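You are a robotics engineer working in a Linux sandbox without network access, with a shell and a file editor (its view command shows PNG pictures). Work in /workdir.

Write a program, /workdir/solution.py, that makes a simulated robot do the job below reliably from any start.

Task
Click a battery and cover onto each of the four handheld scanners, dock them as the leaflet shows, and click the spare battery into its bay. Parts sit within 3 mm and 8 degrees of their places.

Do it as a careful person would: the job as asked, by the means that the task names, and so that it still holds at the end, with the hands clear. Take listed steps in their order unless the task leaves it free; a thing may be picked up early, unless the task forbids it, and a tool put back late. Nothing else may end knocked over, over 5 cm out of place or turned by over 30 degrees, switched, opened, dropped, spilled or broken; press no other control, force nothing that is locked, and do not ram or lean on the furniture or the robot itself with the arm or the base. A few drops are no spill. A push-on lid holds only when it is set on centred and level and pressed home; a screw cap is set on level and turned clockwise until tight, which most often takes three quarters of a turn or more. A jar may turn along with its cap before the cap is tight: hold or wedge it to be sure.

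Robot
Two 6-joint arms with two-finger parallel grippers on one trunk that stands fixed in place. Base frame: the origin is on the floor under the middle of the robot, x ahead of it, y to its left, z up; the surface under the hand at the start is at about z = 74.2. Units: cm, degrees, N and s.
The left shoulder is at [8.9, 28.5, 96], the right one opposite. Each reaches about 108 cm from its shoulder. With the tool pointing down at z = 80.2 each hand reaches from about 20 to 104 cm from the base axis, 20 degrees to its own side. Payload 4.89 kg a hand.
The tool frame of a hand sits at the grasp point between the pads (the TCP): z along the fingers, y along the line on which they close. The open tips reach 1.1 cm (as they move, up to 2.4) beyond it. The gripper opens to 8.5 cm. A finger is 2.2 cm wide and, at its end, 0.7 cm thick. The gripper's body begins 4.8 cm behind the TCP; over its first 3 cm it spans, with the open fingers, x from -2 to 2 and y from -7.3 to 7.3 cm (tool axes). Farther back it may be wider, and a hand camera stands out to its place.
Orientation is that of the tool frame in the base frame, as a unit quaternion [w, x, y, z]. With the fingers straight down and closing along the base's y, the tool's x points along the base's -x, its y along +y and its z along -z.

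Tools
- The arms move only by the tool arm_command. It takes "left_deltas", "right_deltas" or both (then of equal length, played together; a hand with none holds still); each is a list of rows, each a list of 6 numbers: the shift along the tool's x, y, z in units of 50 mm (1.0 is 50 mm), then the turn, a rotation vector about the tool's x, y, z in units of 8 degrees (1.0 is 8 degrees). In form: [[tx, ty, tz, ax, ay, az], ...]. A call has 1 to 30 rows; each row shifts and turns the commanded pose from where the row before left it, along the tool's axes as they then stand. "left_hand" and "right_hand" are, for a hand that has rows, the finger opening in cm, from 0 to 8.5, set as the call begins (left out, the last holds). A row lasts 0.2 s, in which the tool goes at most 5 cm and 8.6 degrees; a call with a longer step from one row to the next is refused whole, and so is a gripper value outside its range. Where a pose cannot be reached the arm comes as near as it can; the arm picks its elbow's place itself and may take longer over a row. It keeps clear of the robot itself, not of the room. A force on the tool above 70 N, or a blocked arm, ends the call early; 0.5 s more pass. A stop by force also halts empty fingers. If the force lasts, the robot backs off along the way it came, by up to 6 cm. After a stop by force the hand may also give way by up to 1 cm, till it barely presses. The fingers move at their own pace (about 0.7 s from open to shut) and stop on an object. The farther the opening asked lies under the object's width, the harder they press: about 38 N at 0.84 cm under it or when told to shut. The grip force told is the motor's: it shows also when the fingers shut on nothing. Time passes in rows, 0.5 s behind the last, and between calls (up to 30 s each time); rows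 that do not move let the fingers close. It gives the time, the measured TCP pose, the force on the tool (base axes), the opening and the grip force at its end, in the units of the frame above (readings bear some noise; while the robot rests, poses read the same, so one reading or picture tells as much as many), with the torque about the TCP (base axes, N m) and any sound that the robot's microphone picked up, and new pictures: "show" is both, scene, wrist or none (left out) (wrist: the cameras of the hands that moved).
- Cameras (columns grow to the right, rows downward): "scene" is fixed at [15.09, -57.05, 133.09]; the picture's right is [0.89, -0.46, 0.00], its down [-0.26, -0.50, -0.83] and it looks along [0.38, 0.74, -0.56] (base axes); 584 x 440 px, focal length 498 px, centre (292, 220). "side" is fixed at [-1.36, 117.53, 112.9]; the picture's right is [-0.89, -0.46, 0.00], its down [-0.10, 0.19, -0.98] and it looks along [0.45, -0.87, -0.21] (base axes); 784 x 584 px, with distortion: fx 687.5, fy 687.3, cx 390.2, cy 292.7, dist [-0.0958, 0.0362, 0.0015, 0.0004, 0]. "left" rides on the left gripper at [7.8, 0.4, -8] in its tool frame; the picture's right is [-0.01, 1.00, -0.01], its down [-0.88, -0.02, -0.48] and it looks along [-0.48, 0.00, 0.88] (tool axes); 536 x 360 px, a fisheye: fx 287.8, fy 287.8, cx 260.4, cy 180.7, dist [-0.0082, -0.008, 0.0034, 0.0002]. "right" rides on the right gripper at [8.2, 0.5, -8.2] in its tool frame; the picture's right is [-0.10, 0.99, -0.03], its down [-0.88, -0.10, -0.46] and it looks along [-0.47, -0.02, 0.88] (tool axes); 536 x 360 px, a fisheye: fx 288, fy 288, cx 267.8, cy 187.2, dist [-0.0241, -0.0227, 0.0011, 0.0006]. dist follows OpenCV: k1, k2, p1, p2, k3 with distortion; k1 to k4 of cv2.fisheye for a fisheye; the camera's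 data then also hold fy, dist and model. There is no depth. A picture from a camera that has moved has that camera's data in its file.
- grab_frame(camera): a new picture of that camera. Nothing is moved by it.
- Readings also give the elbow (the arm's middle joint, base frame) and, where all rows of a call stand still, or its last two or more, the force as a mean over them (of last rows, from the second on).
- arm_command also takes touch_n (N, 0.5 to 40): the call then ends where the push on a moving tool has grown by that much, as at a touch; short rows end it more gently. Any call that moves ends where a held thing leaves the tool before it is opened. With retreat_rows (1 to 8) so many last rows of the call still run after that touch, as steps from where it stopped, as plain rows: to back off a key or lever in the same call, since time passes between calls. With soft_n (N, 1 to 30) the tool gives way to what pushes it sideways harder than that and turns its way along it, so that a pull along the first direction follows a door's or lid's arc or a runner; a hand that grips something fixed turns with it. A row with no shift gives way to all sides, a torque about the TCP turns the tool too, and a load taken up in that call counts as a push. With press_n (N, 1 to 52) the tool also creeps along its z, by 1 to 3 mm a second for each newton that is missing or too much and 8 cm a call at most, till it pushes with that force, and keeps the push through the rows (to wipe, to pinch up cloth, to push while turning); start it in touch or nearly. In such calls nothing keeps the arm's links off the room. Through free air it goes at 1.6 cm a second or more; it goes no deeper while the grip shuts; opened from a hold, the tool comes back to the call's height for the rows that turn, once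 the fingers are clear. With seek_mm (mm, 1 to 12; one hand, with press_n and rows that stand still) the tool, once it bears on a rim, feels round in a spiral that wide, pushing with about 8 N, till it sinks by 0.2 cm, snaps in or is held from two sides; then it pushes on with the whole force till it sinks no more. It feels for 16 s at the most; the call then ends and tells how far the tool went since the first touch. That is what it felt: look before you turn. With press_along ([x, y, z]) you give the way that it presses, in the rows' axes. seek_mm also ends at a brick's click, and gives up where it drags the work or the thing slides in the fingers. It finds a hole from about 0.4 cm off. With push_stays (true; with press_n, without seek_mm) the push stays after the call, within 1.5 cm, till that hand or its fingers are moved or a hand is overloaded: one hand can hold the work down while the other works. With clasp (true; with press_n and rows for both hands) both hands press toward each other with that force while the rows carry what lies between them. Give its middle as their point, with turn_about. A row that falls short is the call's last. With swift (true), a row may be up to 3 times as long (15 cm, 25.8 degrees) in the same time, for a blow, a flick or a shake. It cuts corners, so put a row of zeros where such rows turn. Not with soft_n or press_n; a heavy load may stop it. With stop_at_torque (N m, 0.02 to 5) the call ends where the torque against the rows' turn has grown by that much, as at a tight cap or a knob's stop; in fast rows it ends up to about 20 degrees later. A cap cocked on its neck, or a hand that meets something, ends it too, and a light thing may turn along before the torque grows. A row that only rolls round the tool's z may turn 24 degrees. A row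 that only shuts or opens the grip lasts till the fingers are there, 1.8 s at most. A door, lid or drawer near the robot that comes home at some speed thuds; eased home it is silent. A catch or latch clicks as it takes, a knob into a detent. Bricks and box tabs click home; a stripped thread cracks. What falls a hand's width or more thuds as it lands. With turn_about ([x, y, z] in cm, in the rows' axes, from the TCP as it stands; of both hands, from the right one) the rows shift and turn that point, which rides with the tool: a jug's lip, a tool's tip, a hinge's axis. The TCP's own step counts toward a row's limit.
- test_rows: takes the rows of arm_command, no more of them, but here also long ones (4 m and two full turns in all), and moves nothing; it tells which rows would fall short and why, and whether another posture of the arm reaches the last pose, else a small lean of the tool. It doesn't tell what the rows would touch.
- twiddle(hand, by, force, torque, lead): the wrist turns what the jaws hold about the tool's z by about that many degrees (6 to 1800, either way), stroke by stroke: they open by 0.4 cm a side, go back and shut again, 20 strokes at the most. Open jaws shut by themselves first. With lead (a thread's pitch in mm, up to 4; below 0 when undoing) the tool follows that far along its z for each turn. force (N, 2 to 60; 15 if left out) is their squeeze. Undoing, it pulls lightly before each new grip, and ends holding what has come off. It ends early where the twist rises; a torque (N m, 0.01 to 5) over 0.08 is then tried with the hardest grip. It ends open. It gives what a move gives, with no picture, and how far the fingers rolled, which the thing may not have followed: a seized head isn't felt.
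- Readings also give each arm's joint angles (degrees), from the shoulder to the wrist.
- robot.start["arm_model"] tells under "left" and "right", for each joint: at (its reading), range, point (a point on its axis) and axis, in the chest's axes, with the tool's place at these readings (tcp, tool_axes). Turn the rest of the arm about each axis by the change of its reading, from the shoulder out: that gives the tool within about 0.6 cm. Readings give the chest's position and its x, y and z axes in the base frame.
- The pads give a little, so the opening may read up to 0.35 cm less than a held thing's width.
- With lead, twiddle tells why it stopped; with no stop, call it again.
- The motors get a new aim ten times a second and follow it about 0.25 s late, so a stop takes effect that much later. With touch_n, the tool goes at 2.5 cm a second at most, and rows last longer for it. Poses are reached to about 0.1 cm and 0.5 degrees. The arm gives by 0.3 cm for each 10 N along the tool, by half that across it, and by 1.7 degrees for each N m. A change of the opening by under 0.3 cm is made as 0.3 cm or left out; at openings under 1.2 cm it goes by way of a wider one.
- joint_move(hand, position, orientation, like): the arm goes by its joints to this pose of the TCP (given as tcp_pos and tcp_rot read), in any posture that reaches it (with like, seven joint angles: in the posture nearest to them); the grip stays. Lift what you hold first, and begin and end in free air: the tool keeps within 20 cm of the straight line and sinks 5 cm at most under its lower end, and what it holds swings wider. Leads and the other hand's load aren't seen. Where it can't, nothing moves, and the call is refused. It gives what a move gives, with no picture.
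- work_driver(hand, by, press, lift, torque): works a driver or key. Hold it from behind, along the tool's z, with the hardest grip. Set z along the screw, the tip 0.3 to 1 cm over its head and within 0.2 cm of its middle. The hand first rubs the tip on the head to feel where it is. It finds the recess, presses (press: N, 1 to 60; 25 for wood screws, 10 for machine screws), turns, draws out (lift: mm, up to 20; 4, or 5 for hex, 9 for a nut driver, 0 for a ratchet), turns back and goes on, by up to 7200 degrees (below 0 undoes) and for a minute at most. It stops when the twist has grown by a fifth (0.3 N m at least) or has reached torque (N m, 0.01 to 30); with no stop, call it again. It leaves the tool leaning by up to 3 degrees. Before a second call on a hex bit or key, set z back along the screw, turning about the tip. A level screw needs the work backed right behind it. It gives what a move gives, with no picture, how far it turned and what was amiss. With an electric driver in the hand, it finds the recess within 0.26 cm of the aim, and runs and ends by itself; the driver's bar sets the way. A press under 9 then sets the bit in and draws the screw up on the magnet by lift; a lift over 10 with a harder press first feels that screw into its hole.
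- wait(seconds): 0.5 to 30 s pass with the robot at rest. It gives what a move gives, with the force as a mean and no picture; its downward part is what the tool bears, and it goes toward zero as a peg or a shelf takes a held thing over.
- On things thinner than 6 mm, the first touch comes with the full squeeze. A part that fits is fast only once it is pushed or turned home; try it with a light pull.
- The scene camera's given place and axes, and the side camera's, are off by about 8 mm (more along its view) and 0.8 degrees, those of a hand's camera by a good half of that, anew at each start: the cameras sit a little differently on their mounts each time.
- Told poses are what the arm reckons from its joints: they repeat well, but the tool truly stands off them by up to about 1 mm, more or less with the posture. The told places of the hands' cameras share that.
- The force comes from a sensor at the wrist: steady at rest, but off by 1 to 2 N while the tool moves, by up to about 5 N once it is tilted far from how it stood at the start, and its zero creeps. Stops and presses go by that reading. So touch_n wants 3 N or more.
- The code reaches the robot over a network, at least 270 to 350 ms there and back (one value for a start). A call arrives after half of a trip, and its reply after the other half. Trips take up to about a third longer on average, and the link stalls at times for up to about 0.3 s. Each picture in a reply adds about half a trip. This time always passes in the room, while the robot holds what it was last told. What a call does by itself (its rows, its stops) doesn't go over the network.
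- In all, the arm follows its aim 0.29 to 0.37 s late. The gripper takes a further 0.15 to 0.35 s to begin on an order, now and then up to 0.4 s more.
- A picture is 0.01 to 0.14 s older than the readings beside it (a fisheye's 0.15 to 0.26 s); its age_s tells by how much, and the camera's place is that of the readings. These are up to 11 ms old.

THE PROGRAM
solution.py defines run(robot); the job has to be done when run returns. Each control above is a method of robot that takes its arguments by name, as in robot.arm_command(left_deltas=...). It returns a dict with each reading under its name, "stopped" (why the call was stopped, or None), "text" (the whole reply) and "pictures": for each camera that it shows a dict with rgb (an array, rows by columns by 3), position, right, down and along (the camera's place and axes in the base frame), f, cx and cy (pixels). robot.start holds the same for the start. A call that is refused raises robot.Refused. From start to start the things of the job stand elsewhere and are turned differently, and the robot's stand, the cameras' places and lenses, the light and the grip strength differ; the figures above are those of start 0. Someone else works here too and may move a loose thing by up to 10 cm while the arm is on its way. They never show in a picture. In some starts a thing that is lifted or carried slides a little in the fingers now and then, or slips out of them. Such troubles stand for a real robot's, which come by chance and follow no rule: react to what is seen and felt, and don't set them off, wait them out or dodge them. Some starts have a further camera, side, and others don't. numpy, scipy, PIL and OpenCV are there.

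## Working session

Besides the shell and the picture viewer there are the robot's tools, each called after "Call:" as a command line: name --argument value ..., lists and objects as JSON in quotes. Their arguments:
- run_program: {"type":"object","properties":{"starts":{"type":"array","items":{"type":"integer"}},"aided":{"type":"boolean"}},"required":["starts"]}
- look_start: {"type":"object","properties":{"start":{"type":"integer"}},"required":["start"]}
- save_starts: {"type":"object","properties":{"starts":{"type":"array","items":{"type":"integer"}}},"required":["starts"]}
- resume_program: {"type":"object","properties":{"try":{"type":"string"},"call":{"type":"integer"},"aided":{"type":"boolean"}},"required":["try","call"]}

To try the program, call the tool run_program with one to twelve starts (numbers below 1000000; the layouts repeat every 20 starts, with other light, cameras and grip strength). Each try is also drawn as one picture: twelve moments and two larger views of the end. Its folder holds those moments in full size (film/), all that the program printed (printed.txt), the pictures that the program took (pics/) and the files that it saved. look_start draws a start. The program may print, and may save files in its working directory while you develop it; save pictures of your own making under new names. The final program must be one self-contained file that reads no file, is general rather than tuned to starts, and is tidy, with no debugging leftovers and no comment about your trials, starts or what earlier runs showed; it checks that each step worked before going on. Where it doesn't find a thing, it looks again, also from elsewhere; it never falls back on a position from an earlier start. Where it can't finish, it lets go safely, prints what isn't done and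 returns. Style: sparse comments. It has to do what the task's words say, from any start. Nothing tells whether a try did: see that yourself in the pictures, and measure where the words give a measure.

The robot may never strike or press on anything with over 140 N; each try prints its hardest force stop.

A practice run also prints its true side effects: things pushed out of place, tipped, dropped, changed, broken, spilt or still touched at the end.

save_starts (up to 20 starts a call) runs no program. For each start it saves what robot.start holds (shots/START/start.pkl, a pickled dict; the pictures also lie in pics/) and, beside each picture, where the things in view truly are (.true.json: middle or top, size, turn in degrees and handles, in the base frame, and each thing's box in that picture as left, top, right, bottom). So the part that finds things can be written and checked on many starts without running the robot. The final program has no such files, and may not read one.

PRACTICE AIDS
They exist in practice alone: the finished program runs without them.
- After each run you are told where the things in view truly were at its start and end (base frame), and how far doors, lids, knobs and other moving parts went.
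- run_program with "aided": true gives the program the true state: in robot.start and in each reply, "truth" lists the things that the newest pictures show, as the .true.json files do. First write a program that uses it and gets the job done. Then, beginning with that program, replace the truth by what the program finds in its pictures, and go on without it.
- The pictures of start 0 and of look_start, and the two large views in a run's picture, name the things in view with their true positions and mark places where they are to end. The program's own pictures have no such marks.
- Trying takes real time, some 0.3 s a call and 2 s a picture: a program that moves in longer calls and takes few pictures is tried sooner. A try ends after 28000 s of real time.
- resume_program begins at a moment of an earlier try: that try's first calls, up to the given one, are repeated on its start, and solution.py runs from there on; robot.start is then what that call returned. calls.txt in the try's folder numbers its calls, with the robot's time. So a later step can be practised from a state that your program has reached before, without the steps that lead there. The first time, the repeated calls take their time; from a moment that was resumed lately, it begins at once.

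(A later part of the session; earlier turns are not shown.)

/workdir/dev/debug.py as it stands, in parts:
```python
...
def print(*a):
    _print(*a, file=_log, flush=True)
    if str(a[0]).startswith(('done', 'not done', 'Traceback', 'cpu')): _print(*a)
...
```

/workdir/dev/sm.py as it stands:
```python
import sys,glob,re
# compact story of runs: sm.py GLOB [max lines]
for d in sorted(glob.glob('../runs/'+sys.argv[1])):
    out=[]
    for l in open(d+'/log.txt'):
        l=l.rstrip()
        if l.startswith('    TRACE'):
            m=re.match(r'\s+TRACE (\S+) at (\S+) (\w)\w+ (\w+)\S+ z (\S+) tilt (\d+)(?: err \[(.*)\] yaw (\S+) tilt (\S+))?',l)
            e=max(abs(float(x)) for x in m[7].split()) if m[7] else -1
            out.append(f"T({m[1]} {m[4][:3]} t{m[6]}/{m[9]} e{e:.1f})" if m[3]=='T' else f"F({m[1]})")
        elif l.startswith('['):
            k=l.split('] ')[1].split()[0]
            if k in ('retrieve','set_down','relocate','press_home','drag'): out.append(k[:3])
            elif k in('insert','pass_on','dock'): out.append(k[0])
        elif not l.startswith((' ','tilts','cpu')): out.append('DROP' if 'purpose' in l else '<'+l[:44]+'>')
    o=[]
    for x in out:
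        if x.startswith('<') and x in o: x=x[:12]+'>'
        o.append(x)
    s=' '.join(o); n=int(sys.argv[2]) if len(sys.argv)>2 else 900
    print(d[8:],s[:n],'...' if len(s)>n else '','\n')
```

Call:
run_program --starts '[245,246,248,249,251,253,256,258]' --aided true

```text
start 245: the program ran to its end; ended at 2003 s after 674 calls; force stops 0; side effects: none; picture: runs/027_start245/film.png
truly, at the start (base frame, cm): charging dock middle [73.7, -24.8, 75.7], turned -102.0 degrees; handheld scanner middle [60.0, -7.9, 74.7], turned 64.0 degrees; handheld scanner middle [56.9, -17.2, 74.7], turned -108.0 degrees; handheld scanner middle [55.5, -25.8, 74.7], turned -113.0 degrees; handheld scanner middle [53.2, -36.0, 74.7], turned -94.0 degrees; scanner battery middle [85.4, -28.0, 74.2], turned -30.0 degrees; scanner battery middle [58.6, 2.3, 74.2], turned -113.0 degrees; scanner battery middle [69.9, 9.3, 74.2], turned 40.0 degrees; scanner battery middle [65.9, -51.3, 74.2], turned -164.0 degrees; scanner battery middle [91.9, -6.6, 74.2], turned 163.0 degrees; battery cover middle [74.5, -0.8, 74.4], turned 4.0 degrees; battery cover middle [57.8, -47.5, 74.4], turned 17.0 degrees; battery cover middle [81.6, -44.8, 74.4], turned -179.0 degrees; battery cover middle [45.8, -51.4, 74.4], turned -128.0 degrees; small parcel middle [51.0, -65.6, 77.6], turned -99.0 degrees; orange plug middle [63.7, 16.6, 74.2], turned -98.0 degrees
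truly, at the end (base frame, cm): charging dock middle [83.2, -24.9, 75.7], turned -118.0 degrees; handheld scanner middle [59.9, -7.9, 74.7], turned 64.0 degrees; handheld scanner middle [56.9, -17.3, 74.7], turned -108.0 degrees; handheld scanner middle [55.5, -25.8, 74.7], turned -113.0 degrees; handheld scanner middle [93.0, -15.1, 82.4], turned 62.0 degrees; scanner battery middle [56.1, -26.1, 76.1], turned -113.0 degrees; scanner battery middle [57.5, -17.4, 76.1], turned -108.0 degrees; scanner battery middle [59.4, -7.6, 76.1], turned -116.0 degrees; scanner battery middle [94.2, -15.8, 82.9], turned -118.0 degrees; scanner battery middle [92.2, -5.9, 74.2], turned 157.0 degrees; battery cover middle [59.4, -7.6, 76.3], turned 64.0 degrees; battery cover middle [56.1, -26.1, 76.3], turned -113.0 degrees; battery cover middle [57.5, -17.4, 76.3], turned 73.0 degrees; battery cover middle [94.4, -15.9, 82.9], turned 62.0 degrees; small parcel middle [51.0, -65.6, 77.6], turned -99.0 degrees; small parcel middle [50.0, -73.6, 78.2], turned -98.0 degrees
not done: 4 scanners to dock, 4 scanners to check in the dock, 1 spare battery to stow
cpu 272 calls 674 pics 250 clock 2003.0

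start 246: the program ran to its end; ended at 2387 s after 772 calls; force stops 0; side effects: none; picture: runs/027_start246/film.png
truly, at the start (base frame, cm): charging dock middle [63.6, 0.1, 75.2], turned -89.0 degrees; handheld scanner middle [45.6, 15.5, 74.2], turned -98.0 degrees; handheld scanner middle [46.8, 6.1, 74.2], turned -80.0 degrees; handheld scanner middle [47.9, -2.7, 74.2], turned -89.0 degrees; handheld scanner middle [47.4, -14.4, 74.2], turned -79.0 degrees; scanner battery middle [44.1, 23.5, 73.7], turned -1.0 degrees; scanner battery middle [78.0, -26.6, 73.7], turned 96.0 degrees; scanner battery middle [44.2, 31.2, 73.7], turned 119.0 degrees; scanner battery middle [75.0, 16.5, 73.7], turned -107.0 degrees; scanner battery middle [54.4, -21.8, 73.7], turned -164.0 degrees; battery cover middle [41.0, -25.9, 73.9], turned -149.0 degrees; battery cover middle [64.3, -28.6, 73.9], turned -49.0 degrees; battery cover middle [56.4, 29.5, 73.9], turned -136.0 degrees; battery cover middle [68.9, 29.9, 73.9], turned -119.0 degrees; small parcel middle [59.9, -43.4, 76.5], turned -89.0 degrees; small parcel middle [45.7, -41.7, 77.1], turned -90.0 degrees
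truly, at the end (base frame, cm): charging dock middle [63.7, 0.1, 75.2], turned -89.0 degrees; handheld scanner middle [67.4, -13.1, 81.9], turned 91.0 degrees; handheld scanner middle [67.4, -4.3, 81.9], turned 91.0 degrees; handheld scanner middle [67.2, 4.5, 81.9], turned 91.0 degrees; handheld scanner middle [67.1, 13.2, 81.9], turned 91.0 degrees; scanner battery middle [68.4, 13.3, 82.5], turned 91.0 degrees; scanner battery middle [62.5, -4.1, 76.3], turned 1.0 degrees; scanner battery middle [68.8, -13.1, 82.5], turned 91.0 degrees; scanner battery middle [68.7, -4.3, 82.5], turned -89.0 degrees; scanner battery middle [68.5, 4.5, 82.5], turned -89.0 degrees; battery cover middle [68.9, -4.3, 82.5], turned 91.0 degrees; battery cover middle [68.7, 4.5, 82.5], turned -89.0 degrees; battery cover middle [68.6, 13.3, 82.5], turned -89.0 degrees; battery cover middle [69.0, -13.1, 82.5], turned 91.0 degrees; small parcel middle [45.9, -49.8, 77.7], turned -89.0 degrees; small parcel middle [46.1, -57.8, 76.4], turned -89.0 degrees
not done: 1 spare battery to stow
cpu 210 calls 772 pics 193 clock 2386.3

start 248: the program ran to its end; ended at 1588 s after 578 calls; force stops 0; side effects: none; picture: runs/027_start248/film.png
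truly, at the start (base frame, cm): charging dock middle [72.7, 16.1, 76.9], turned -89.0 degrees; handheld scanner middle [51.8, 30.6, 75.9], turned -67.0 degrees; handheld scanner middle [56.8, 16.5, 75.9], turned -156.0 degrees; handheld scanner middle [86.9, 9.6, 75.9], turned 180.0 degrees; handheld scanner middle [56.5, -1.3, 75.9], turned -90.0 degrees; scanner battery middle [76.1, -10.7, 75.4], turned -57.0 degrees; scanner battery middle [74.0, 43.1, 75.4], turned -57.0 degrees; scanner battery middle [65.3, 43.8, 75.4], turned -144.0 degrees; scanner battery middle [44.8, 48.8, 75.4], turned 102.0 degrees; scanner battery middle [66.7, 54.2, 75.4], turned 123.0 degrees; battery cover middle [53.9, -14.4, 75.6], turned 9.0 degrees; battery cover middle [62.0, -12.5, 75.6], turned -161.0 degrees; battery cover middle [50.0, 39.1, 75.6], turned 78.0 degrees; battery cover middle [92.7, -5.9, 75.6], turned -48.0 degrees; orange plug middle [46.0, 54.7, 75.4], turned -80.0 degrees; orange plug middle [46.2, 59.1, 75.4], turned -87.0 degrees
truly, at the end (base frame, cm): charging dock middle [72.7, 16.1, 76.9], turned -89.0 degrees; handheld scanner middle [76.3, 11.8, 83.6], turned 91.0 degrees; handheld scanner middle [76.2, 20.6, 83.6], turned 91.0 degrees; handheld scanner middle [76.5, 3.0, 83.6], turned 91.0 degrees; handheld scanner middle [76.0, 29.4, 83.6], turned 91.0 degrees; scanner battery middle [77.3, 29.4, 84.2], turned -89.0 degrees; scanner battery middle [77.8, 3.0, 84.2], turned -89.0 degrees; scanner battery middle [77.5, 20.6, 84.2], turned -89.0 degrees; scanner battery middle [77.7, 11.8, 84.2], turned -89.0 degrees; scanner battery middle [69.8, 16.0, 76.8], turned 91.0 degrees; battery cover middle [77.9, 11.8, 84.2], turned 91.0 degrees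; battery cover middle [78.0, 3.0, 84.2], turned -89.0 degrees; battery cover middle [77.5, 29.4, 84.2], turned -89.0 degrees; battery cover middle [77.7, 20.6, 84.2], turned -89.0 degrees; orange plug middle [46.0, 54.7, 75.4], turned -80.0 degrees; orange plug middle [46.2, 59.1, 75.4], turned -87.0 degrees
done
cpu 151 calls 578 pics 134 clock 1587.5

start 249: the program ran to its end; ended at 1842 s after 637 calls; force stops 0; side effects: none; picture: runs/027_start249/film.png
truly, at the start (base frame, cm): charging dock middle [70.7, 11.3, 75.4], turned 86.0 degrees; handheld scanner middle [68.4, 35.1, 74.4], turned -83.0 degrees; handheld scanner middle [51.9, 13.6, 74.4], turned -88.0 degrees; handheld scanner middle [51.8, 2.7, 74.4], turned 102.0 degrees; handheld scanner middle [53.6, -8.8, 74.4], turned -97.0 degrees; scanner battery middle [42.6, 36.8, 74.0], turned -5.0 degrees; scanner battery middle [52.7, 36.9, 74.0], turned 32.0 degrees; scanner battery middle [83.6, 2.1, 74.0], turned 170.0 degrees; scanner battery middle [88.8, 43.4, 74.0], turned -18.0 degrees; scanner battery middle [65.6, 43.9, 74.0], turned -107.0 degrees; battery cover middle [51.1, -21.6, 74.2], turned 38.0 degrees; battery cover middle [60.2, -20.3, 74.2], turned -33.0 degrees; battery cover middle [70.3, -17.7, 74.2], turned 107.0 degrees; battery cover middle [81.6, -15.1, 74.2], turned 101.0 degrees; orange lead middle [58.4, 46.8, 73.7]; orange lead middle [57.8, 57.8, 73.7]
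truly, at the end (base frame, cm): charging dock middle [70.7, 11.3, 75.4], turned 86.0 degrees; handheld scanner middle [66.9, 7.1, 82.1], turned -93.0 degrees; handheld scanner middle [66.3, -1.7, 82.1], turned -94.0 degrees; handheld scanner middle [67.4, 15.9, 82.1], turned -94.0 degrees; handheld scanner middle [68.0, 24.6, 82.1], turned -94.0 degrees; scanner battery middle [66.7, 24.7, 82.7], turned -94.0 degrees; scanner battery middle [64.9, -1.6, 82.7], turned 86.0 degrees; scanner battery middle [53.2, -0.4, 74.0], turned -90.0 degrees; scanner battery middle [65.5, 7.2, 82.7], turned -93.0 degrees; scanner battery middle [66.1, 16.0, 82.7], turned -94.0 degrees; battery cover middle [66.5, 24.7, 82.7], turned 86.0 degrees; battery cover middle [65.9, 16.0, 82.7], turned -94.0 degrees; battery cover middle [64.7, -1.6, 82.7], turned -94.0 degrees; battery cover middle [65.3, 7.2, 82.7], turned -93.0 degrees; orange plug middle [44.5, 53.2, 73.9], turned -56.0 degrees; orange plug middle [40.9, 61.7, 73.9], turned 9.0 degrees
not done: 1 spare battery to stow
cpu 164 calls 637 pics 140 clock 1841.5

start 251: the program ran to its end; ended at 1856 s after 685 calls; force stops 0; side effects: lc lead6 b was pushed out of place; picture: runs/027_start251/film.png
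truly, at the start (base frame, cm): charging dock middle [69.1, 14.1, 76.9], turned -86.0 degrees; handheld scanner middle [47.4, 24.0, 75.9], turned -97.0 degrees; handheld scanner middle [49.1, 14.4, 75.9], turned -99.0 degrees; handheld scanner middle [50.1, 2.0, 75.9], turned -94.0 degrees; handheld scanner middle [51.8, -7.8, 75.9], turned -71.0 degrees; scanner battery middle [45.2, 35.3, 75.5], turned 0.0 degrees; scanner battery middle [55.5, 33.5, 75.5], turned 107.0 degrees; scanner battery middle [55.3, -15.3, 75.5], turned -156.0 degrees; scanner battery middle [79.7, -19.0, 75.5], turned -93.0 degrees; scanner battery middle [77.7, 36.8, 75.5], turned -7.0 degrees; battery cover middle [47.2, -18.4, 75.7], turned -1.0 degrees; battery cover middle [71.1, 39.0, 75.7], turned -6.0 degrees; battery cover middle [64.2, -16.7, 75.7], turned 5.0 degrees; battery cover middle [53.5, 45.5, 75.7], turned 132.0 degrees; orange lead middle [59.7, 53.2, 75.2]; orange plug middle [47.6, 50.0, 75.4], turned -36.0 degrees
truly, at the end (base frame, cm): charging dock middle [69.1, 14.1, 76.9], turned -86.0 degrees; handheld scanner middle [73.0, 9.9, 83.7], turned 94.0 degrees; handheld scanner middle [71.9, 27.5, 83.7], turned 94.0 degrees; handheld scanner middle [73.5, 1.1, 83.7], turned 94.0 degrees; handheld scanner middle [72.5, 18.6, 83.7], turned 94.0 degrees; scanner battery middle [66.2, 13.9, 76.9], turned 93.0 degrees; scanner battery middle [74.4, 10.0, 84.2], turned -86.0 degrees; scanner battery middle [73.8, 18.7, 84.2], turned 94.0 degrees; scanner battery middle [74.9, 1.2, 84.2], turned -86.0 degrees; scanner battery middle [73.3, 27.6, 84.2], turned 94.0 degrees; battery cover middle [73.5, 27.6, 84.2], turned 94.0 degrees; battery cover middle [75.1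, 1.2, 84.2], turned 94.0 degrees; battery cover middle [74.0, 18.7, 84.2], turned 94.0 degrees; battery cover middle [74.5, 10.0, 84.2], turned -86.0 degrees; small parcel middle [57.9, -54.8, 79.2], turned 91.0 degrees; orange plug middle [42.5, 60.8, 75.4], turned -95.0 degrees
done
cpu 172 calls 685 pics 166 clock 1855.6

start 253: the program ran to its end; ended at 3679 s after 1149 calls; force stops 1, the hardest at 70 N; side effects: none; picture: runs/027_start253/film.png
truly, at the start (base frame, cm): charging dock middle [66.5, 18.6, 75.4], turned -83.0 degrees; handheld scanner middle [45.7, 31.7, 74.4], turned -72.0 degrees; handheld scanner middle [49.6, 25.2, 74.4], turned -72.0 degrees; handheld scanner middle [49.3, 11.7, 74.4], turned -66.0 degrees; handheld scanner middle [52.1, 2.2, 74.4], turned -89.0 degrees; scanner battery middle [48.8, 53.6, 73.9], turned -170.0 degrees; scanner battery middle [62.9, 42.8, 73.9], turned 130.0 degrees; scanner battery middle [74.1, 53.9, 73.9], turned -92.0 degrees; scanner battery middle [49.4, 41.2, 73.9], turned -65.0 degrees; scanner battery middle [79.6, 13.2, 73.9], turned 32.0 degrees; battery cover middle [51.7, -11.7, 74.1], turned 27.0 degrees; battery cover middle [58.9, -6.8, 74.1], turned -134.0 degrees; battery cover middle [76.5, 31.5, 74.1], turned 165.0 degrees; battery cover middle [79.9, -8.0, 74.1], turned 14.0 degrees; small parcel middle [58.5, -23.3, 77.2], turned -82.0 degrees; orange plug middle [68.1, 56.5, 73.9], turned -94.0 degrees
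truly, at the end (base frame, cm): charging dock middle [66.1, 18.5, 75.4], turned -82.0 degrees; handheld scanner middle [72.0, 6.0, 82.1], turned 98.0 degrees; handheld scanner middle [69.6, 23.4, 82.1], turned 98.0 degrees; handheld scanner middle [70.7, 14.8, 82.1], turned 98.0 degrees; handheld scanner middle [68.3, 32.2, 82.1], turned 98.0 degrees; scanner battery middle [73.4, 6.2, 82.6], turned -82.0 degrees; scanner battery middle [69.7, 32.4, 82.6], turned 98.0 degrees; scanner battery middle [72.1, 15.0, 82.6], turned 98.0 degrees; scanner battery middle [71.0, 23.5, 82.6], turned 98.0 degrees; scanner battery middle [79.6, 13.2, 73.9], turned 32.0 degrees; battery cover middle [72.3, 15.0, 82.5], turned -82.0 degrees; battery cover middle [69.9, 32.4, 82.5], turned -82.0 degrees; battery cover middle [73.5, 6.2, 82.5], turned -82.0 degrees; battery cover middle [71.1, 23.6, 82.5], turned -82.0 degrees; orange plug middle [40.3, 56.6, 73.9], turned -68.0 degrees; orange plug middle [37.9, 57.7, 73.9], turned -72.0 degrees
not done: 1 scanners to dock, 4 scanners to check in the dock, 1 spare battery to stow
cpu 465 calls 1149 pics 386 clock 3679.0

start 256: the program ran to its end; ended at 3521 s after 1091 calls; force stops 0; side effects: none; picture: runs/027_start256/film.png
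truly, at the start (base frame, cm): charging dock middle [67.4, 15.6, 75.8], turned -81.0 degrees; handheld scanner middle [46.3, 29.6, 74.8], turned -101.0 degrees; handheld scanner middle [44.6, 15.4, 74.8], turned -82.0 degrees; handheld scanner middle [50.7, 7.3, 74.8], turned -86.0 degrees; handheld scanner middle [49.9, -5.1, 74.8], turned -83.0 degrees; scanner battery middle [37.6, 37.8, 74.4], turned 93.0 degrees; scanner battery middle [38.5, 44.7, 74.4], turned 79.0 degrees; scanner battery middle [93.4, -0.8, 74.4], turned -108.0 degrees; scanner battery middle [65.9, 38.6, 74.4], turned 116.0 degrees; scanner battery middle [50.5, -18.8, 74.4], turned 68.0 degrees; battery cover middle [61.4, 51.0, 74.6], turned -95.0 degrees; battery cover middle [57.6, -13.6, 74.6], turned 10.0 degrees; battery cover middle [66.5, -11.8, 74.6], turned 46.0 degrees; battery cover middle [48.1, 40.7, 74.6], turned 10.0 degrees; small parcel middle [57.4, -28.9, 77.7], turned -79.0 degrees; small parcel middle [71.7, -27.9, 77.1], turned -78.0 degrees
truly, at the end (base frame, cm): charging dock middle [67.4, 15.6, 75.8], turned -81.0 degrees; handheld scanner middle [73.0, 3.1, 82.5], turned 99.0 degrees; handheld scanner middle [69.2, 29.3, 82.5], turned 99.0 degrees; handheld scanner middle [72.1, 11.9, 82.5], turned 99.0 degrees; handheld scanner middle [66.6, 15.5, 81.7], turned 76.0 degrees; scanner battery middle [73.5, 12.1, 83.0], turned 99.0 degrees; scanner battery middle [38.5, 44.7, 74.4], turned 79.0 degrees; scanner battery middle [74.3, 3.3, 83.1], turned 99.0 degrees; scanner battery middle [70.6, 29.5, 83.0], turned 99.0 degrees; scanner battery middle [68.1, 15.1, 81.5], turned -104.0 degrees; battery cover middle [73.7, 12.2, 83.0], turned -81.0 degrees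; battery cover middle [68.2, 15.1, 81.4], turned -104.0 degrees; battery cover middle [70.8, 29.6, 83.0], turned 99.0 degrees; battery cover middle [74.5, 3.3, 83.1], turned 99.0 degrees; orange plug middle [37.9, 49.0, 74.3], turned -54.0 degrees; orange plug middle [36.4, 60.5, 74.3], turned -104.0 degrees
not done: 1 scanners to dock, 4 scanners to check in the dock, 1 spare battery to stow
cpu 451 calls 1091 pics 385 clock 3520.5

start 258: the program ran to its end; ended at 627 s after 214 calls; force stops 2, the hardest at 620 N; side effects: pressed on window bench with the arm or base; picture: runs/027_start258/film.png
truly, at the start (base frame, cm): charging dock middle [77.7, 12.9, 77.0], turned -74.0 degrees; handheld scanner middle [56.4, 29.8, 76.0], turned -91.0 degrees; handheld scanner middle [58.4, 17.5, 76.0], turned -68.0 degrees; handheld scanner middle [58.7, 9.0, 76.0], turned -78.0 degrees; handheld scanner middle [59.9, -0.2, 76.0], turned -88.0 degrees; scanner battery middle [52.2, 45.3, 75.5], turned 151.0 degrees; scanner battery middle [63.9, -13.9, 75.5], turned -176.0 degrees; scanner battery middle [63.1, 47.9, 75.5], turned 113.0 degrees; scanner battery middle [63.0, 40.5, 75.5], turned -47.0 degrees; scanner battery middle [72.5, -14.2, 75.5], turned -61.0 degrees; battery cover middle [55.2, -14.7, 75.7], turned 95.0 degrees; battery cover middle [79.9, 47.4, 75.7], turned 151.0 degrees; battery cover middle [75.4, 39.2, 75.7], turned -145.0 degrees; battery cover middle [94.3, -19.5, 75.7], turned -88.0 degrees; orange lead middle [64.0, 53.2, 75.5]; orange lead middle [64.1, 52.9, 75.2]
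truly, at the end (base frame, cm): 
not done: 4 covers to fit, 4 scanners to dock, 4 scanners to check in the dock, 1 spare battery to stow
cpu 78 calls 214 pics 49 clock 626.9
```

```bash
cd /workdir/dev && sed -i 's|out.append(f"T({m\[1\]} {m\[4\]\[:3\]} t{m\[6\]}/{m\[9\]} e{e:.1f})"|out.append(f"T({m[1].split(chr(45))[0]} {m[4][0] if m[4]!=str(chr(67))+str(chr(79))+str(chr(86))+str(chr(69))+str(chr(82))+str(chr(69))+str(chr(68)) else chr(83)}{m[6]})"|' sm.py && python3 sm.py '027_*' 800
```

```text
027_start245 i i i i DROP T(v25 B8) ret i i i i i DROP T(v43 C175) ret i set T(v48 C90) ret i set i p d DROP F(v58-61) F(v62-65) F(v72-74) <a scanner is nowhere to be seen> F(v76-79) F(v80-83) F(v86-89) <a scanner i> F(v95-98) F(v99-100) F(v102-105) <a scanner i> F(v112-115) F(v116-117) F(v119-122) <a scanner i> F(v129-132) F(v133-134) F(v136-139) <a scanner i> F(v146-149) F(v150-151) F(v153-156) <a scanner i> F(v163-166) F(v167-168) F(v170-173) <a scanner i> F(v180-183) F(v184-185) F(v187-190) <a scanner i> F(v197-200) F(v201-202) F(v204-207) F(v213-216) <a scanner i> F(v218-221) F(v222-223) F(v225-226) <a scanner i> F(v233-235) F(v236-237) F(v239-242) <a scanner i> T(v249 S92) ret dra <no hand gets at the scanner as it lies> <not done: 4 scanners to dock, 4 scanners to >  

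027_start246 i DROP T(v18 B176) ret <the left hand missed the battery> T(v23 B179) ret i set T(v28 B89) ret i set T(v33 B5) ret i i DROP T(v41 B179) ret i set T(v46 B90) ret i set T(v51 B0) i i i i DROP T(v66 C24) ret i i DROP T(v74 C179) ret i set T(v79 C90) ret i set T(v84 C89) ret i set T(v89 C179) ret i set T(v94 C0) i i DROP T(v103 C90) ret i set i i p d p DROP T(v118 S0) p d p DROP T(v127 S10) ret p d p d i DROP T(v145 B89) ret dra <no hand gets at the battery as it lies> T(v150 B90) ret dra <no hand get> T(v155 B90) ret dra <no hand get> T(v160 B90) ret dra <no hand get> T(v165 B90) ret dra <no hand get> T(v170 B90) ret dra <no hand get> T(v175 B90) ret dra <no hand get> T(v180 B90) ret dra <no hand get> T(v185 B90) ret dra <no hand get> T(v190 B90) <not done: 1 spare battery to stow>  

027_start248 i i i i DROP T(v26 B0) i i DROP T(v35 C179) ret i set T(v40 C90) ret i set T(v45 C23) ret i i DROP T(v53 C179) ret i set T(v58 C90) ret i set T(v63 C0) i i DROP T(v72 C179) ret i set T(v77 C90) ret i set T(v82 C0) i i p d p <the scanner slipped out of the right hand> T(v97 S0) p d p d DROP T(v107 S179) ret p d p d <the scanner slipped out of the left hand> T(v116 S0) p d i <done>  

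027_start249 i DROP T(v19 B178) ret i set T(v24 B89) ret i set i DROP T(v30 B0) i i i DROP T(v42 B0) i i i DROP T(v54 C160) ret i set T(v59 C0) i i i DROP T(v71 C152) ret i set T(v76 C0) i i DROP T(v86 C62) ret i p d DROP T(v95 S180) ret p d p d p DROP T(v106 S179) ret p d p d i DROP T(v123 B180) ret i set T(v128 B179) ret i set T(v133 B90) ret i set i <the right hand finds no clear way> i <the right h> set i <the right h> i <the right h> set i <the right h> i <the right h> set i <the right h> i <the right h> set <not done: 1 spare battery to stow>  

027_start251 i DROP T(v18 B180) ret i set T(v23 B90) ret <the right hand missed the battery> T(v28 B90) ret <the right h> T(v33 B90) ret <the right h> T(v38 B90) ret dra T(v43 B0) i i i i DROP T(v58 B179) ret i set T(v63 B90) ret i i DROP T(v71 C90) ret i set i i DROP T(v80 C0) i i DROP T(v89 C0) i <a cover is no longer in its place> i DROP T(v100 C178) ret i set T(v105 C90) ret i set T(v110 C0) i p d DROP T(v120 S169) ret p d p DROP T(v128 S166) ret p d rel dra T(v135 S0) p DROP T(v141 S0) p d p d i <done>  

027_start253 i i i DROP T(v23 B179) ret i set T(v28 B90) ret i set T(v33 B0) i i DROP T(v42 B180) ret i set T(v48 B90) ret i set T(v53 B0) i i DROP T(v62 C0) i i i DROP T(v74 C23) ret i i DROP T(v82 C0) ret i p d DROP F(v91-94) F(v95-98) <a scanner is nowhere to be seen> F(v106-109) T(v110 S173) ret p d p d <the left hand missed the scanner> <the right hand missed the scanner> T(v123 S0) <stopped in row 3 (left hand): the force on t> <the right h> T(v130 S0) dra T(v135 S0) p d p d DROP F(v145-148) F(v149-152) F(v159-162) <a scanner i> F(v164-167) F(v168-171) F(v178-181) <a scanner i> F(v183-186) F(v187-190) F(v197-200) <a scanner i> F(v202-205) F(v206-209) F(v216-219) <a scanner i> F(v221-224) F(v225-228) F(v235-238)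 <a scanner i> F(v240-243) F(v244-247) F(v254-257) <a scanner i> F(v259-262) F(v263-266 ... 

027_start256 i i i DROP T(v21 B7) ret i i i i DROP F(v35-38) F(v39-42) F(v44-47) F(v49-52) <a cover is nowhere to be seen> F(v58-61) F(v62-65) F(v67-70) F(v72-75) F(v80-83) <a cover is > F(v85-88) F(v89-92) F(v94-97) F(v99-102) <a cover is > F(v108-111) F(v112-115) F(v117-120) F(v122-125) T(v130 C19) ret i i DROP T(v138 C23) ret i i DROP T(v146 C0) i p d p d DROP T(v159 S180) ret p d p DROP T(v167 S7) ret p d p d DROP F(v176-179) F(v181-184) F(v186-189) <a scanner is nowhere to be seen> F(v195-198) F(v200-203) F(v205-208) <a scanner i> F(v214-217) F(v219-222) F(v224-227) <a scanner i> F(v233-236) F(v239-242) <a scanner i> F(v248-251) F(v253-256) F(v258-261) <a scanner i> F(v267-270) F(v272-275) F(v277-280) <a scanner i> F(v286-289) F(v291-294) F(v296-299) <a scanner i> F(v305-308) F(v311-314) <a scanne ... 

027_start258 i i DROP T(v20 B179) ret i set T(v25 B90) ret i set T(v30 B0) i i i DROP T(v42 B90) ret i set i i <stopped in row 3 (right hand): the force on > <stopped in row 1 (right hand): the force on > <stopped in row 1 (right hand): the arm was b> <out of the right arm's reach> <stopped in > <out of the > <stopped in > <out of the > <stopped in > <out of the > <stopped in > <out of the > <stopped in > <out of the > <stopped in > <out of the > <stopped in > <out of the > <stopped in > <out of the > <stopped in > <out of the > <stopped in > <out of the > <stopped in > <out of the > <stopped in > <out of the > <stopped in > <not done: 4 covers to fit, 4 scanners to doc>  
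```

```bash
cd /workdir/runs && grep -B9 -A7 -m1 "stopped in row" 027_start258/log.txt | cut -c1-520; echo; grep -B22 -A6 -m1 "stopped in row" 027_start253/log.txt | grep -v "FIND\|search\|inspect" | cut -c1-420
```

```text
    v47 grip BATTERY shift [-0.04  0.01 -0.05] turn [ 0.32  0.   -0.24] sup 1.00/1.00 shown 1.00 err [-0.01  0.06  0.04] yaw -0.4 tilt 0
    v47 confirm SCANNER(58.6,9.1,-79) True sup 0.95 shown 0.41 err [-0.11  0.01 -0.06] yaw -0.5 tilt 0
      #185 touch_n=6.0 z=79.42 F=[-0.8, 0.0, -0.3] op=3.6 heard=snap 
      #186 nudge [59.35  9.24 79.43] [-0.6  -0.16 -0.95] True
    v48 confirm LOADED(58.7,9.2,-79) True sup 1.00 shown 0.97 err [-0.13  0.05 -0.06] yaw -0.5 tilt 0
[569s #189] pick right COVER(55.3,-14.7,96) grip(w4.74,p1.8,lean0,c0.0)
    v49 confirm COVER(55.2,-14.6,95) True sup 1.00 shown 1.00 err [ 0.02  0.09 -0.03] yaw -0.2 tilt 0
[582s #195] insert right [LOADED(60.0,-0.2,-88)]
    DROP COVER(61.5,-3.1,-132) z 84.3
      #198 touch_n=None z=81.07 F=[293.4, -0.5, 158.7] op=5.08 heard=None stopped in row 3 (right hand): the force on the tool passed its limit at 620 N (the readings are from after the stop); the commanded pose is now the measured one
stopped in row 3 (right hand): the force on the tool passed its limit at 620 N (the readings are from after the stop); the commanded pose is now the measured one
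      #199 touch_n=None z=90.06 F=[36.9, -2.6, -2.3] op=4.8 heard=None stopped in row 1 (right hand): the force on the tool passed its limit at 138 N (the readings are from after the stop); the commanded pose is now the measured one
stopped in row 1 (right hand): the force on the tool passed its limit at 138 N (the readings are from after the stop); the commanded pose is now the measured one
[597s #199] pick left COVER(61.5,-3.1,-132) grip(w4.74,p1.8,lean0,c0.0)
      #200 touch_n=None z=87.56 F=[5.6, -2.5, -4.6] op=4.28 heard=None stopped in row 1 (right hand): the arm was blocked (forearm on something outside); the commanded pose is now the measured one
stopped in row 1 (right hand): the arm was blocked (forearm on something outside); the commanded pose is now the measured one
out of the right arm's reach

      #453 touch_n=4.0 z=88.42 F=[-0.5, 0.8, 0.2] op=5.59 heard=None 
[1241s #455] pick left COVERED(45.8,31.5,-73) grip(w5.6,p0.9,lean0,c1.4)
    v119 confirm COVERED(45.7,31.6,-73) True sup 0.94 shown 0.94 err [-0.05 -0.   -0.15] yaw -0.6 tilt 0
      #459 touch_n=6.0 z=76.17 F=[-1.8, 0.7, 1.9] op=6.59 heard=None 
the left hand missed the scanner
[1252s #460] hunt COVERED(45.7,31.6,-73)
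[1254s #462] pick right COVERED(45.8,31.6,-72) grip(w5.6,p0.9,lean0,c1.4)
    v121 confirm COVERED(45.7,31.5,-73) True sup 0.94 shown 1.00 err [-0.1  -0.05 -0.15] yaw -0.5 tilt 0
      #468 touch_n=6.0 z=76.2 F=[-0.2, -1.8, 0.9] op=6.51 heard=None 
the right hand missed the scanner
[1273s #469] hunt COVERED(45.7,31.5,-73)
[1284s #473] circle . 25.35
    TRACE v123-126 at 45.8,31.6 True COVERED(45.8,31.6,-73) z 0.0 tilt 0 err [-0.04 -0.   -0.15] yaw -0.7 tilt 0
[1314s #483] pick left COVERED(45.8,31.6,-73) grip(w5.6,p0.9,lean0,c1.4)
    v127 confirm COVERED(45.8,31.6,-73) True sup 0.94 shown 0.94 err [-0.03  0.01 -0.15] yaw -0.5 tilt 0
      #487 touch_n=6.0 z=76.21 F=[-1.3, 1.3, 0.6] op=6.51 heard=None stopped in row 3 (left hand): the force on the tool passed its limit at 70 N (the readings are from after the stop); the commanded pose is now the measured one
stopped in row 3 (left hand): the force on the tool passed its limit at 70 N (the readings are from after the stop); the commanded pose is now the measured one
[1334s #488] pick right COVERED(45.8,31.6,-73) grip(w5.6,p0.9,lean12,c1.4)
    v128 confirm COVERED(45.9,31.7,-73) True sup 0.91 shown 0.91 err [ 0.08  0.06 -0.15] yaw -0.6 tilt 0
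      #493 touch_n=6.0 z=76.3 F=[0.2, -1.7, 0.4] op=6.51 heard=None 
the right hand missed the scanner
[1350s #494] hunt COVERED(45.9,31.7,-73)
```

View /workdir/runs/027_start258/film.png

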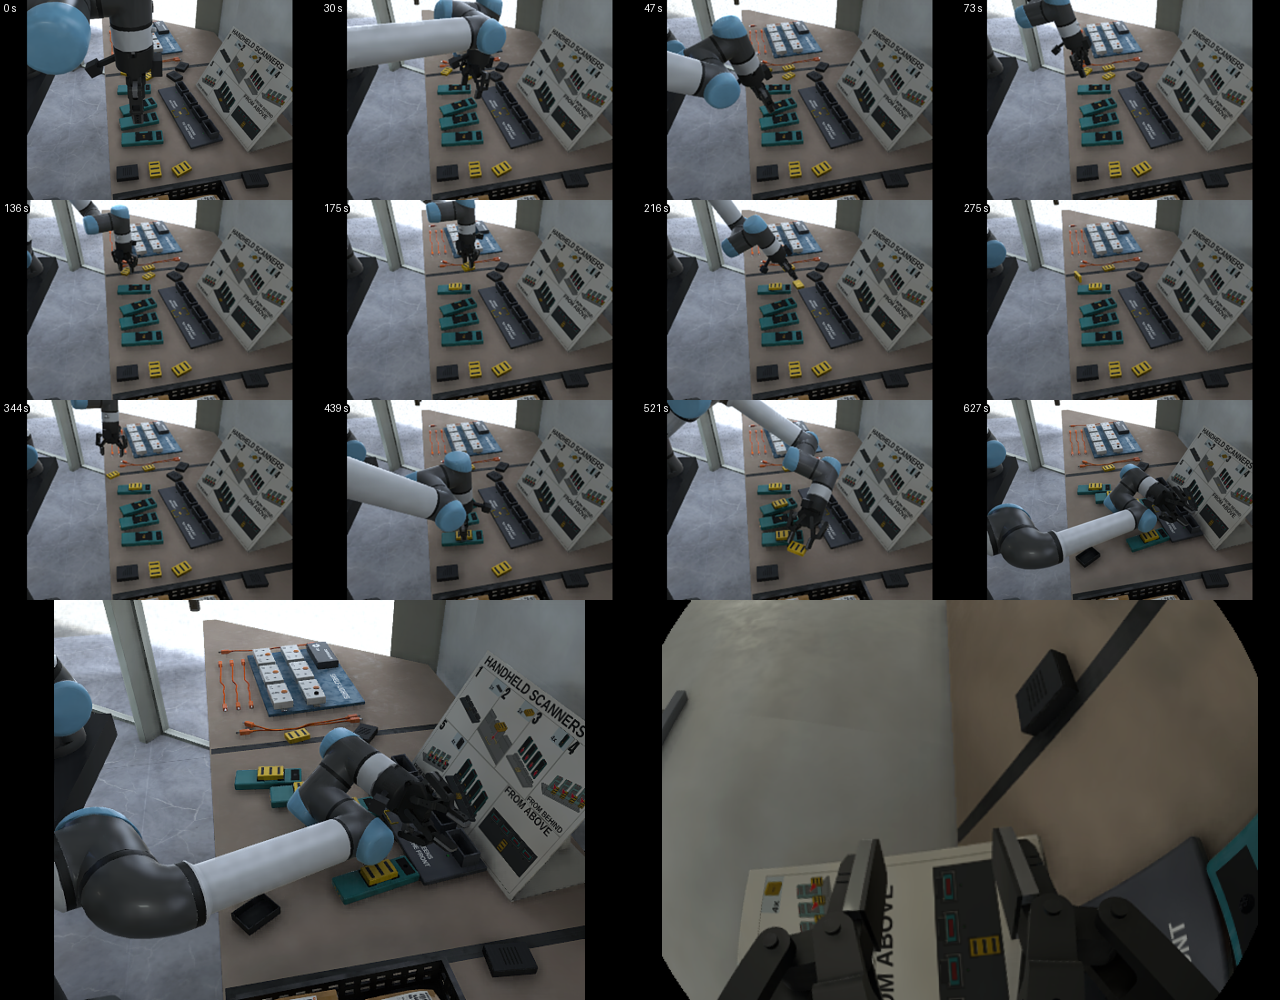

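```bash
cd /workdir && cat > solution.py <<'E'
def run(robot):
    s=robot.start
    print(s['text'][:1500])
    try: print(robot.test_rows(right_deltas=[[0]*6]*3)['text'][:600])
    except Exception as e: print(e)
    print(s['arm_model']['right']['range'])
E
```

```text
(no output)
```

Call:
resume_program --try "027_start258" --call 197

```text
start 258: the program ran to its end; ended at 592 s after 1 calls; force stops 0; side effects: hs cover1 is still touched; picture: runs/028_start258/film.png
truly, at the start (base frame, cm): charging dock middle [77.7, 12.9, 77.0], turned -74.0 degrees; handheld scanner middle [56.4, 29.8, 76.0], turned -91.0 degrees; handheld scanner middle [58.4, 17.5, 76.0], turned -68.0 degrees; handheld scanner middle [58.7, 9.0, 76.0], turned -78.0 degrees; handheld scanner middle [59.9, -0.2, 76.0], turned -88.0 degrees; scanner battery middle [52.2, 45.3, 75.5], turned 151.0 degrees; scanner battery middle [63.9, -13.9, 75.5], turned -176.0 degrees; scanner battery middle [63.1, 47.9, 75.5], turned 113.0 degrees; scanner battery middle [63.0, 40.5, 75.5], turned -47.0 degrees; scanner battery middle [72.5, -14.2, 75.5], turned -61.0 degrees; battery cover middle [55.2, -14.7, 75.7], turned 95.0 degrees; battery cover middle [79.9, 47.4, 75.7], turned 151.0 degrees; battery cover middle [75.4, 39.2, 75.7], turned -145.0 degrees; battery cover middle [94.3, -19.5, 75.7], turned -88.0 degrees; orange lead middle [64.0, 53.2, 75.5]; orange lead middle [64.1, 52.9, 75.2]
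truly, at the end (base frame, cm): charging dock middle [77.7, 12.9, 77.0], turned -74.0 degrees; handheld scanner middle [56.4, 29.8, 76.0], turned -91.0 degrees; handheld scanner middle [58.5, 17.5, 76.0], turned -68.0 degrees; handheld scanner middle [58.8, 9.1, 76.0], turned -78.0 degrees; handheld scanner middle [60.0, -0.2, 76.0], turned -88.0 degrees; scanner battery middle [57.0, 29.8, 77.3], turned -91.0 degrees; scanner battery middle [60.6, -0.1, 77.3], turned 93.0 degrees; scanner battery middle [63.1, 47.9, 75.5], turned 113.0 degrees; scanner battery middle [59.0, 17.7, 77.3], turned -68.0 degrees; scanner battery middle [59.3, 9.2, 77.3], turned 102.0 degrees; battery cover middle [61.1, -2.5, 84.8], turned -132.0 degrees; battery cover middle [79.9, 47.4, 75.7], turned 151.0 degrees; battery cover middle [75.4, 39.2, 75.7], turned -145.0 degrees; battery cover middle [94.3, -19.5, 75.7], turned -88.0 degrees; small parcel middle [61.7, -30.2, 78.8], turned -83.0 degrees; small parcel middle [76.1, -30.0, 78.2], turned -81.0 degrees
clock: 591.8
left_tcp_pos: [42.04, 54.98, 108.07]
left_tcp_rot: [0.002, 0.002, 1.0, 0.001]
left_wrist_force: [-0.7, 0.4, 0.4]
left_torque: [-0.08, -0.09, 0.0]
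left_opening: 6.65
left_grip_force: 0.0
left_joint angles: [-40.3, -18.1, 0.0, 114.2, 96.3, 90.0, -40.5]
left_elbow: [-3.6, 32.91, 136.4]
right_tcp_pos: [60.18, -1.33, 85.51]
right_tcp_rot: [0.312, 0.827, -0.23, 0.407]
right_wrist_force: [-4.1, -3.4, 1.5]
right_torque: [0.41, -0.21, 0.68]
right_opening: 4.72
right_grip_force: 57.6
right_joint angles: [43.5, 46.4, 0.0, 85.6, 120.3, 151.1, -98.5]
right_elbow: [27.9, -20.29, 125.31]
right joints allow a turn about the tool's z of: [270.0, -70.0]
chest position: [-0.01, -0.01, 96.01]
chest axes: [[1.0, 0.0, 0.0], [0.0, 1.0, 0.0], [0.0, 0.0, 1.0]]
every row is in reach
[[-170.0, 170.0], [-95.0, 112.0], [0.0, 0.0], [2.0, 164.0], [-66.0, 273.0], [-170.0, 170.0], [-175.0, 175.0]]
```

```bash
cd /workdir && cat > solution.py <<'E'
def run(robot):
    def p(o): print(o['clock'],o['right_tcp_pos'],o['right_joint angles'],o['right_wrist_force'],o['right_torque'],o['right_opening'],o['stopped'],[l for l in o['text'].split('\n') if not l.startswith(('left','right_','chest','clock'))])
    p(robot.wait(seconds=1))
    o=robot.arm_command(right_deltas=[[0.0]*6]*3); p(o)
    if not o['stopped']: p(robot.arm_command(right_deltas=[[0.0]*6]*3,right_hand=8.5))
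E
sed -n 195,199p runs/027_start258/calls.txt
```

```text
195 582.5 s arm_command
196 587.7 s arm_command
197 591.8 s arm_command
198 594.6 s arm_command
199 597.2 s arm_command
```

Call:
resume_program --try "027_start258" --call 197

```text
start 258: the program ran to its end; ended at 599 s after 3 calls; force stops 1, the hardest at 633 N; side effects: pressed on window bench with the arm or base; picture: runs/029_start258/film.png
truly, at the start (base frame, cm): charging dock middle [77.7, 12.9, 77.0], turned -74.0 degrees; handheld scanner middle [56.4, 29.8, 76.0], turned -91.0 degrees; handheld scanner middle [58.4, 17.5, 76.0], turned -68.0 degrees; handheld scanner middle [58.7, 9.0, 76.0], turned -78.0 degrees; handheld scanner middle [59.9, -0.2, 76.0], turned -88.0 degrees; scanner battery middle [52.2, 45.3, 75.5], turned 151.0 degrees; scanner battery middle [63.9, -13.9, 75.5], turned -176.0 degrees; scanner battery middle [63.1, 47.9, 75.5], turned 113.0 degrees; scanner battery middle [63.0, 40.5, 75.5], turned -47.0 degrees; scanner battery middle [72.5, -14.2, 75.5], turned -61.0 degrees; battery cover middle [55.2, -14.7, 75.7], turned 95.0 degrees; battery cover middle [79.9, 47.4, 75.7], turned 151.0 degrees; battery cover middle [75.4, 39.2, 75.7], turned -145.0 degrees; battery cover middle [94.3, -19.5, 75.7], turned -88.0 degrees; orange lead middle [64.0, 53.2, 75.5]; orange lead middle [64.1, 52.9, 75.2]
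truly, at the end (base frame, cm): charging dock middle [85.3, 15.1, 77.0], turned -78.0 degrees; handheld scanner middle [56.4, 29.8, 76.0], turned -91.0 degrees; handheld scanner middle [58.8, 19.4, 76.0], turned -81.0 degrees; handheld scanner middle [71.1, 14.9, 76.0], turned -78.0 degrees; handheld scanner middle [74.5, -5.2, 76.0], turned -64.0 degrees; scanner battery middle [57.0, 29.8, 77.3], turned -91.0 degrees; scanner battery middle [75.0, -5.0, 77.3], turned 117.0 degrees; scanner battery middle [63.1, 47.9, 75.5], turned 113.0 degrees; scanner battery middle [59.4, 19.4, 77.3], turned -81.0 degrees; scanner battery middle [71.7, 15.0, 77.3], turned 102.0 degrees; battery cover middle [55.9, -19.9, 75.7], turned 7.0 degrees; battery cover middle [79.9, 47.4, 75.7], turned 151.0 degrees; battery cover middle [75.4, 39.2, 75.7], turned -145.0 degrees; battery cover middle [94.3, -19.5, 75.7], turned -88.0 degrees; small parcel middle [76.1, -30.0, 78.2], turned -81.0 degrees; small parcel middle [61.7, -30.2, 78.8], turned -83.0 degrees
593.6 [60.19, -1.34, 85.52] [43.5, 46.4, 0.0, 85.6, 120.3, 151.0, -98.5] [-4.0, -3.1, 1.5] [0.39, -0.22, 0.66] 4.72 None []
595.2 [60.18, -1.34, 85.52] [43.5, 46.4, 0.0, 85.6, 120.3, 151.0, -98.5] [-4.0, -3.3, 1.3] [0.39, -0.23, 0.67] 4.72 None ["right joints allow a turn about the tool's z of: [270.0, -70.0]"]
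598.4 [73.19, -5.0, 80.7] [37.1, 67.1, 0.0, 70.7, 142.1, 172.3, -71.2] [288.9, -12.3, -2.6] [-0.49, -2.31, -7.65] 6.84 stopped in row 3 (right hand): the force on the tool passed its limit at 633 N (the readings are from after the stop); the commanded pose is now the measured one ["right joints allow a turn about the tool's z of: [0.0, 0.0]", 'the right forearm leant on something, up to 269 N', 'stops so far: 1, the hardest at 633 N', 'stopped in row 3 (right hand): the force on the tool passed its limit at 633 N (the readings are from after the stop); the commanded pose is now the measured one']
```

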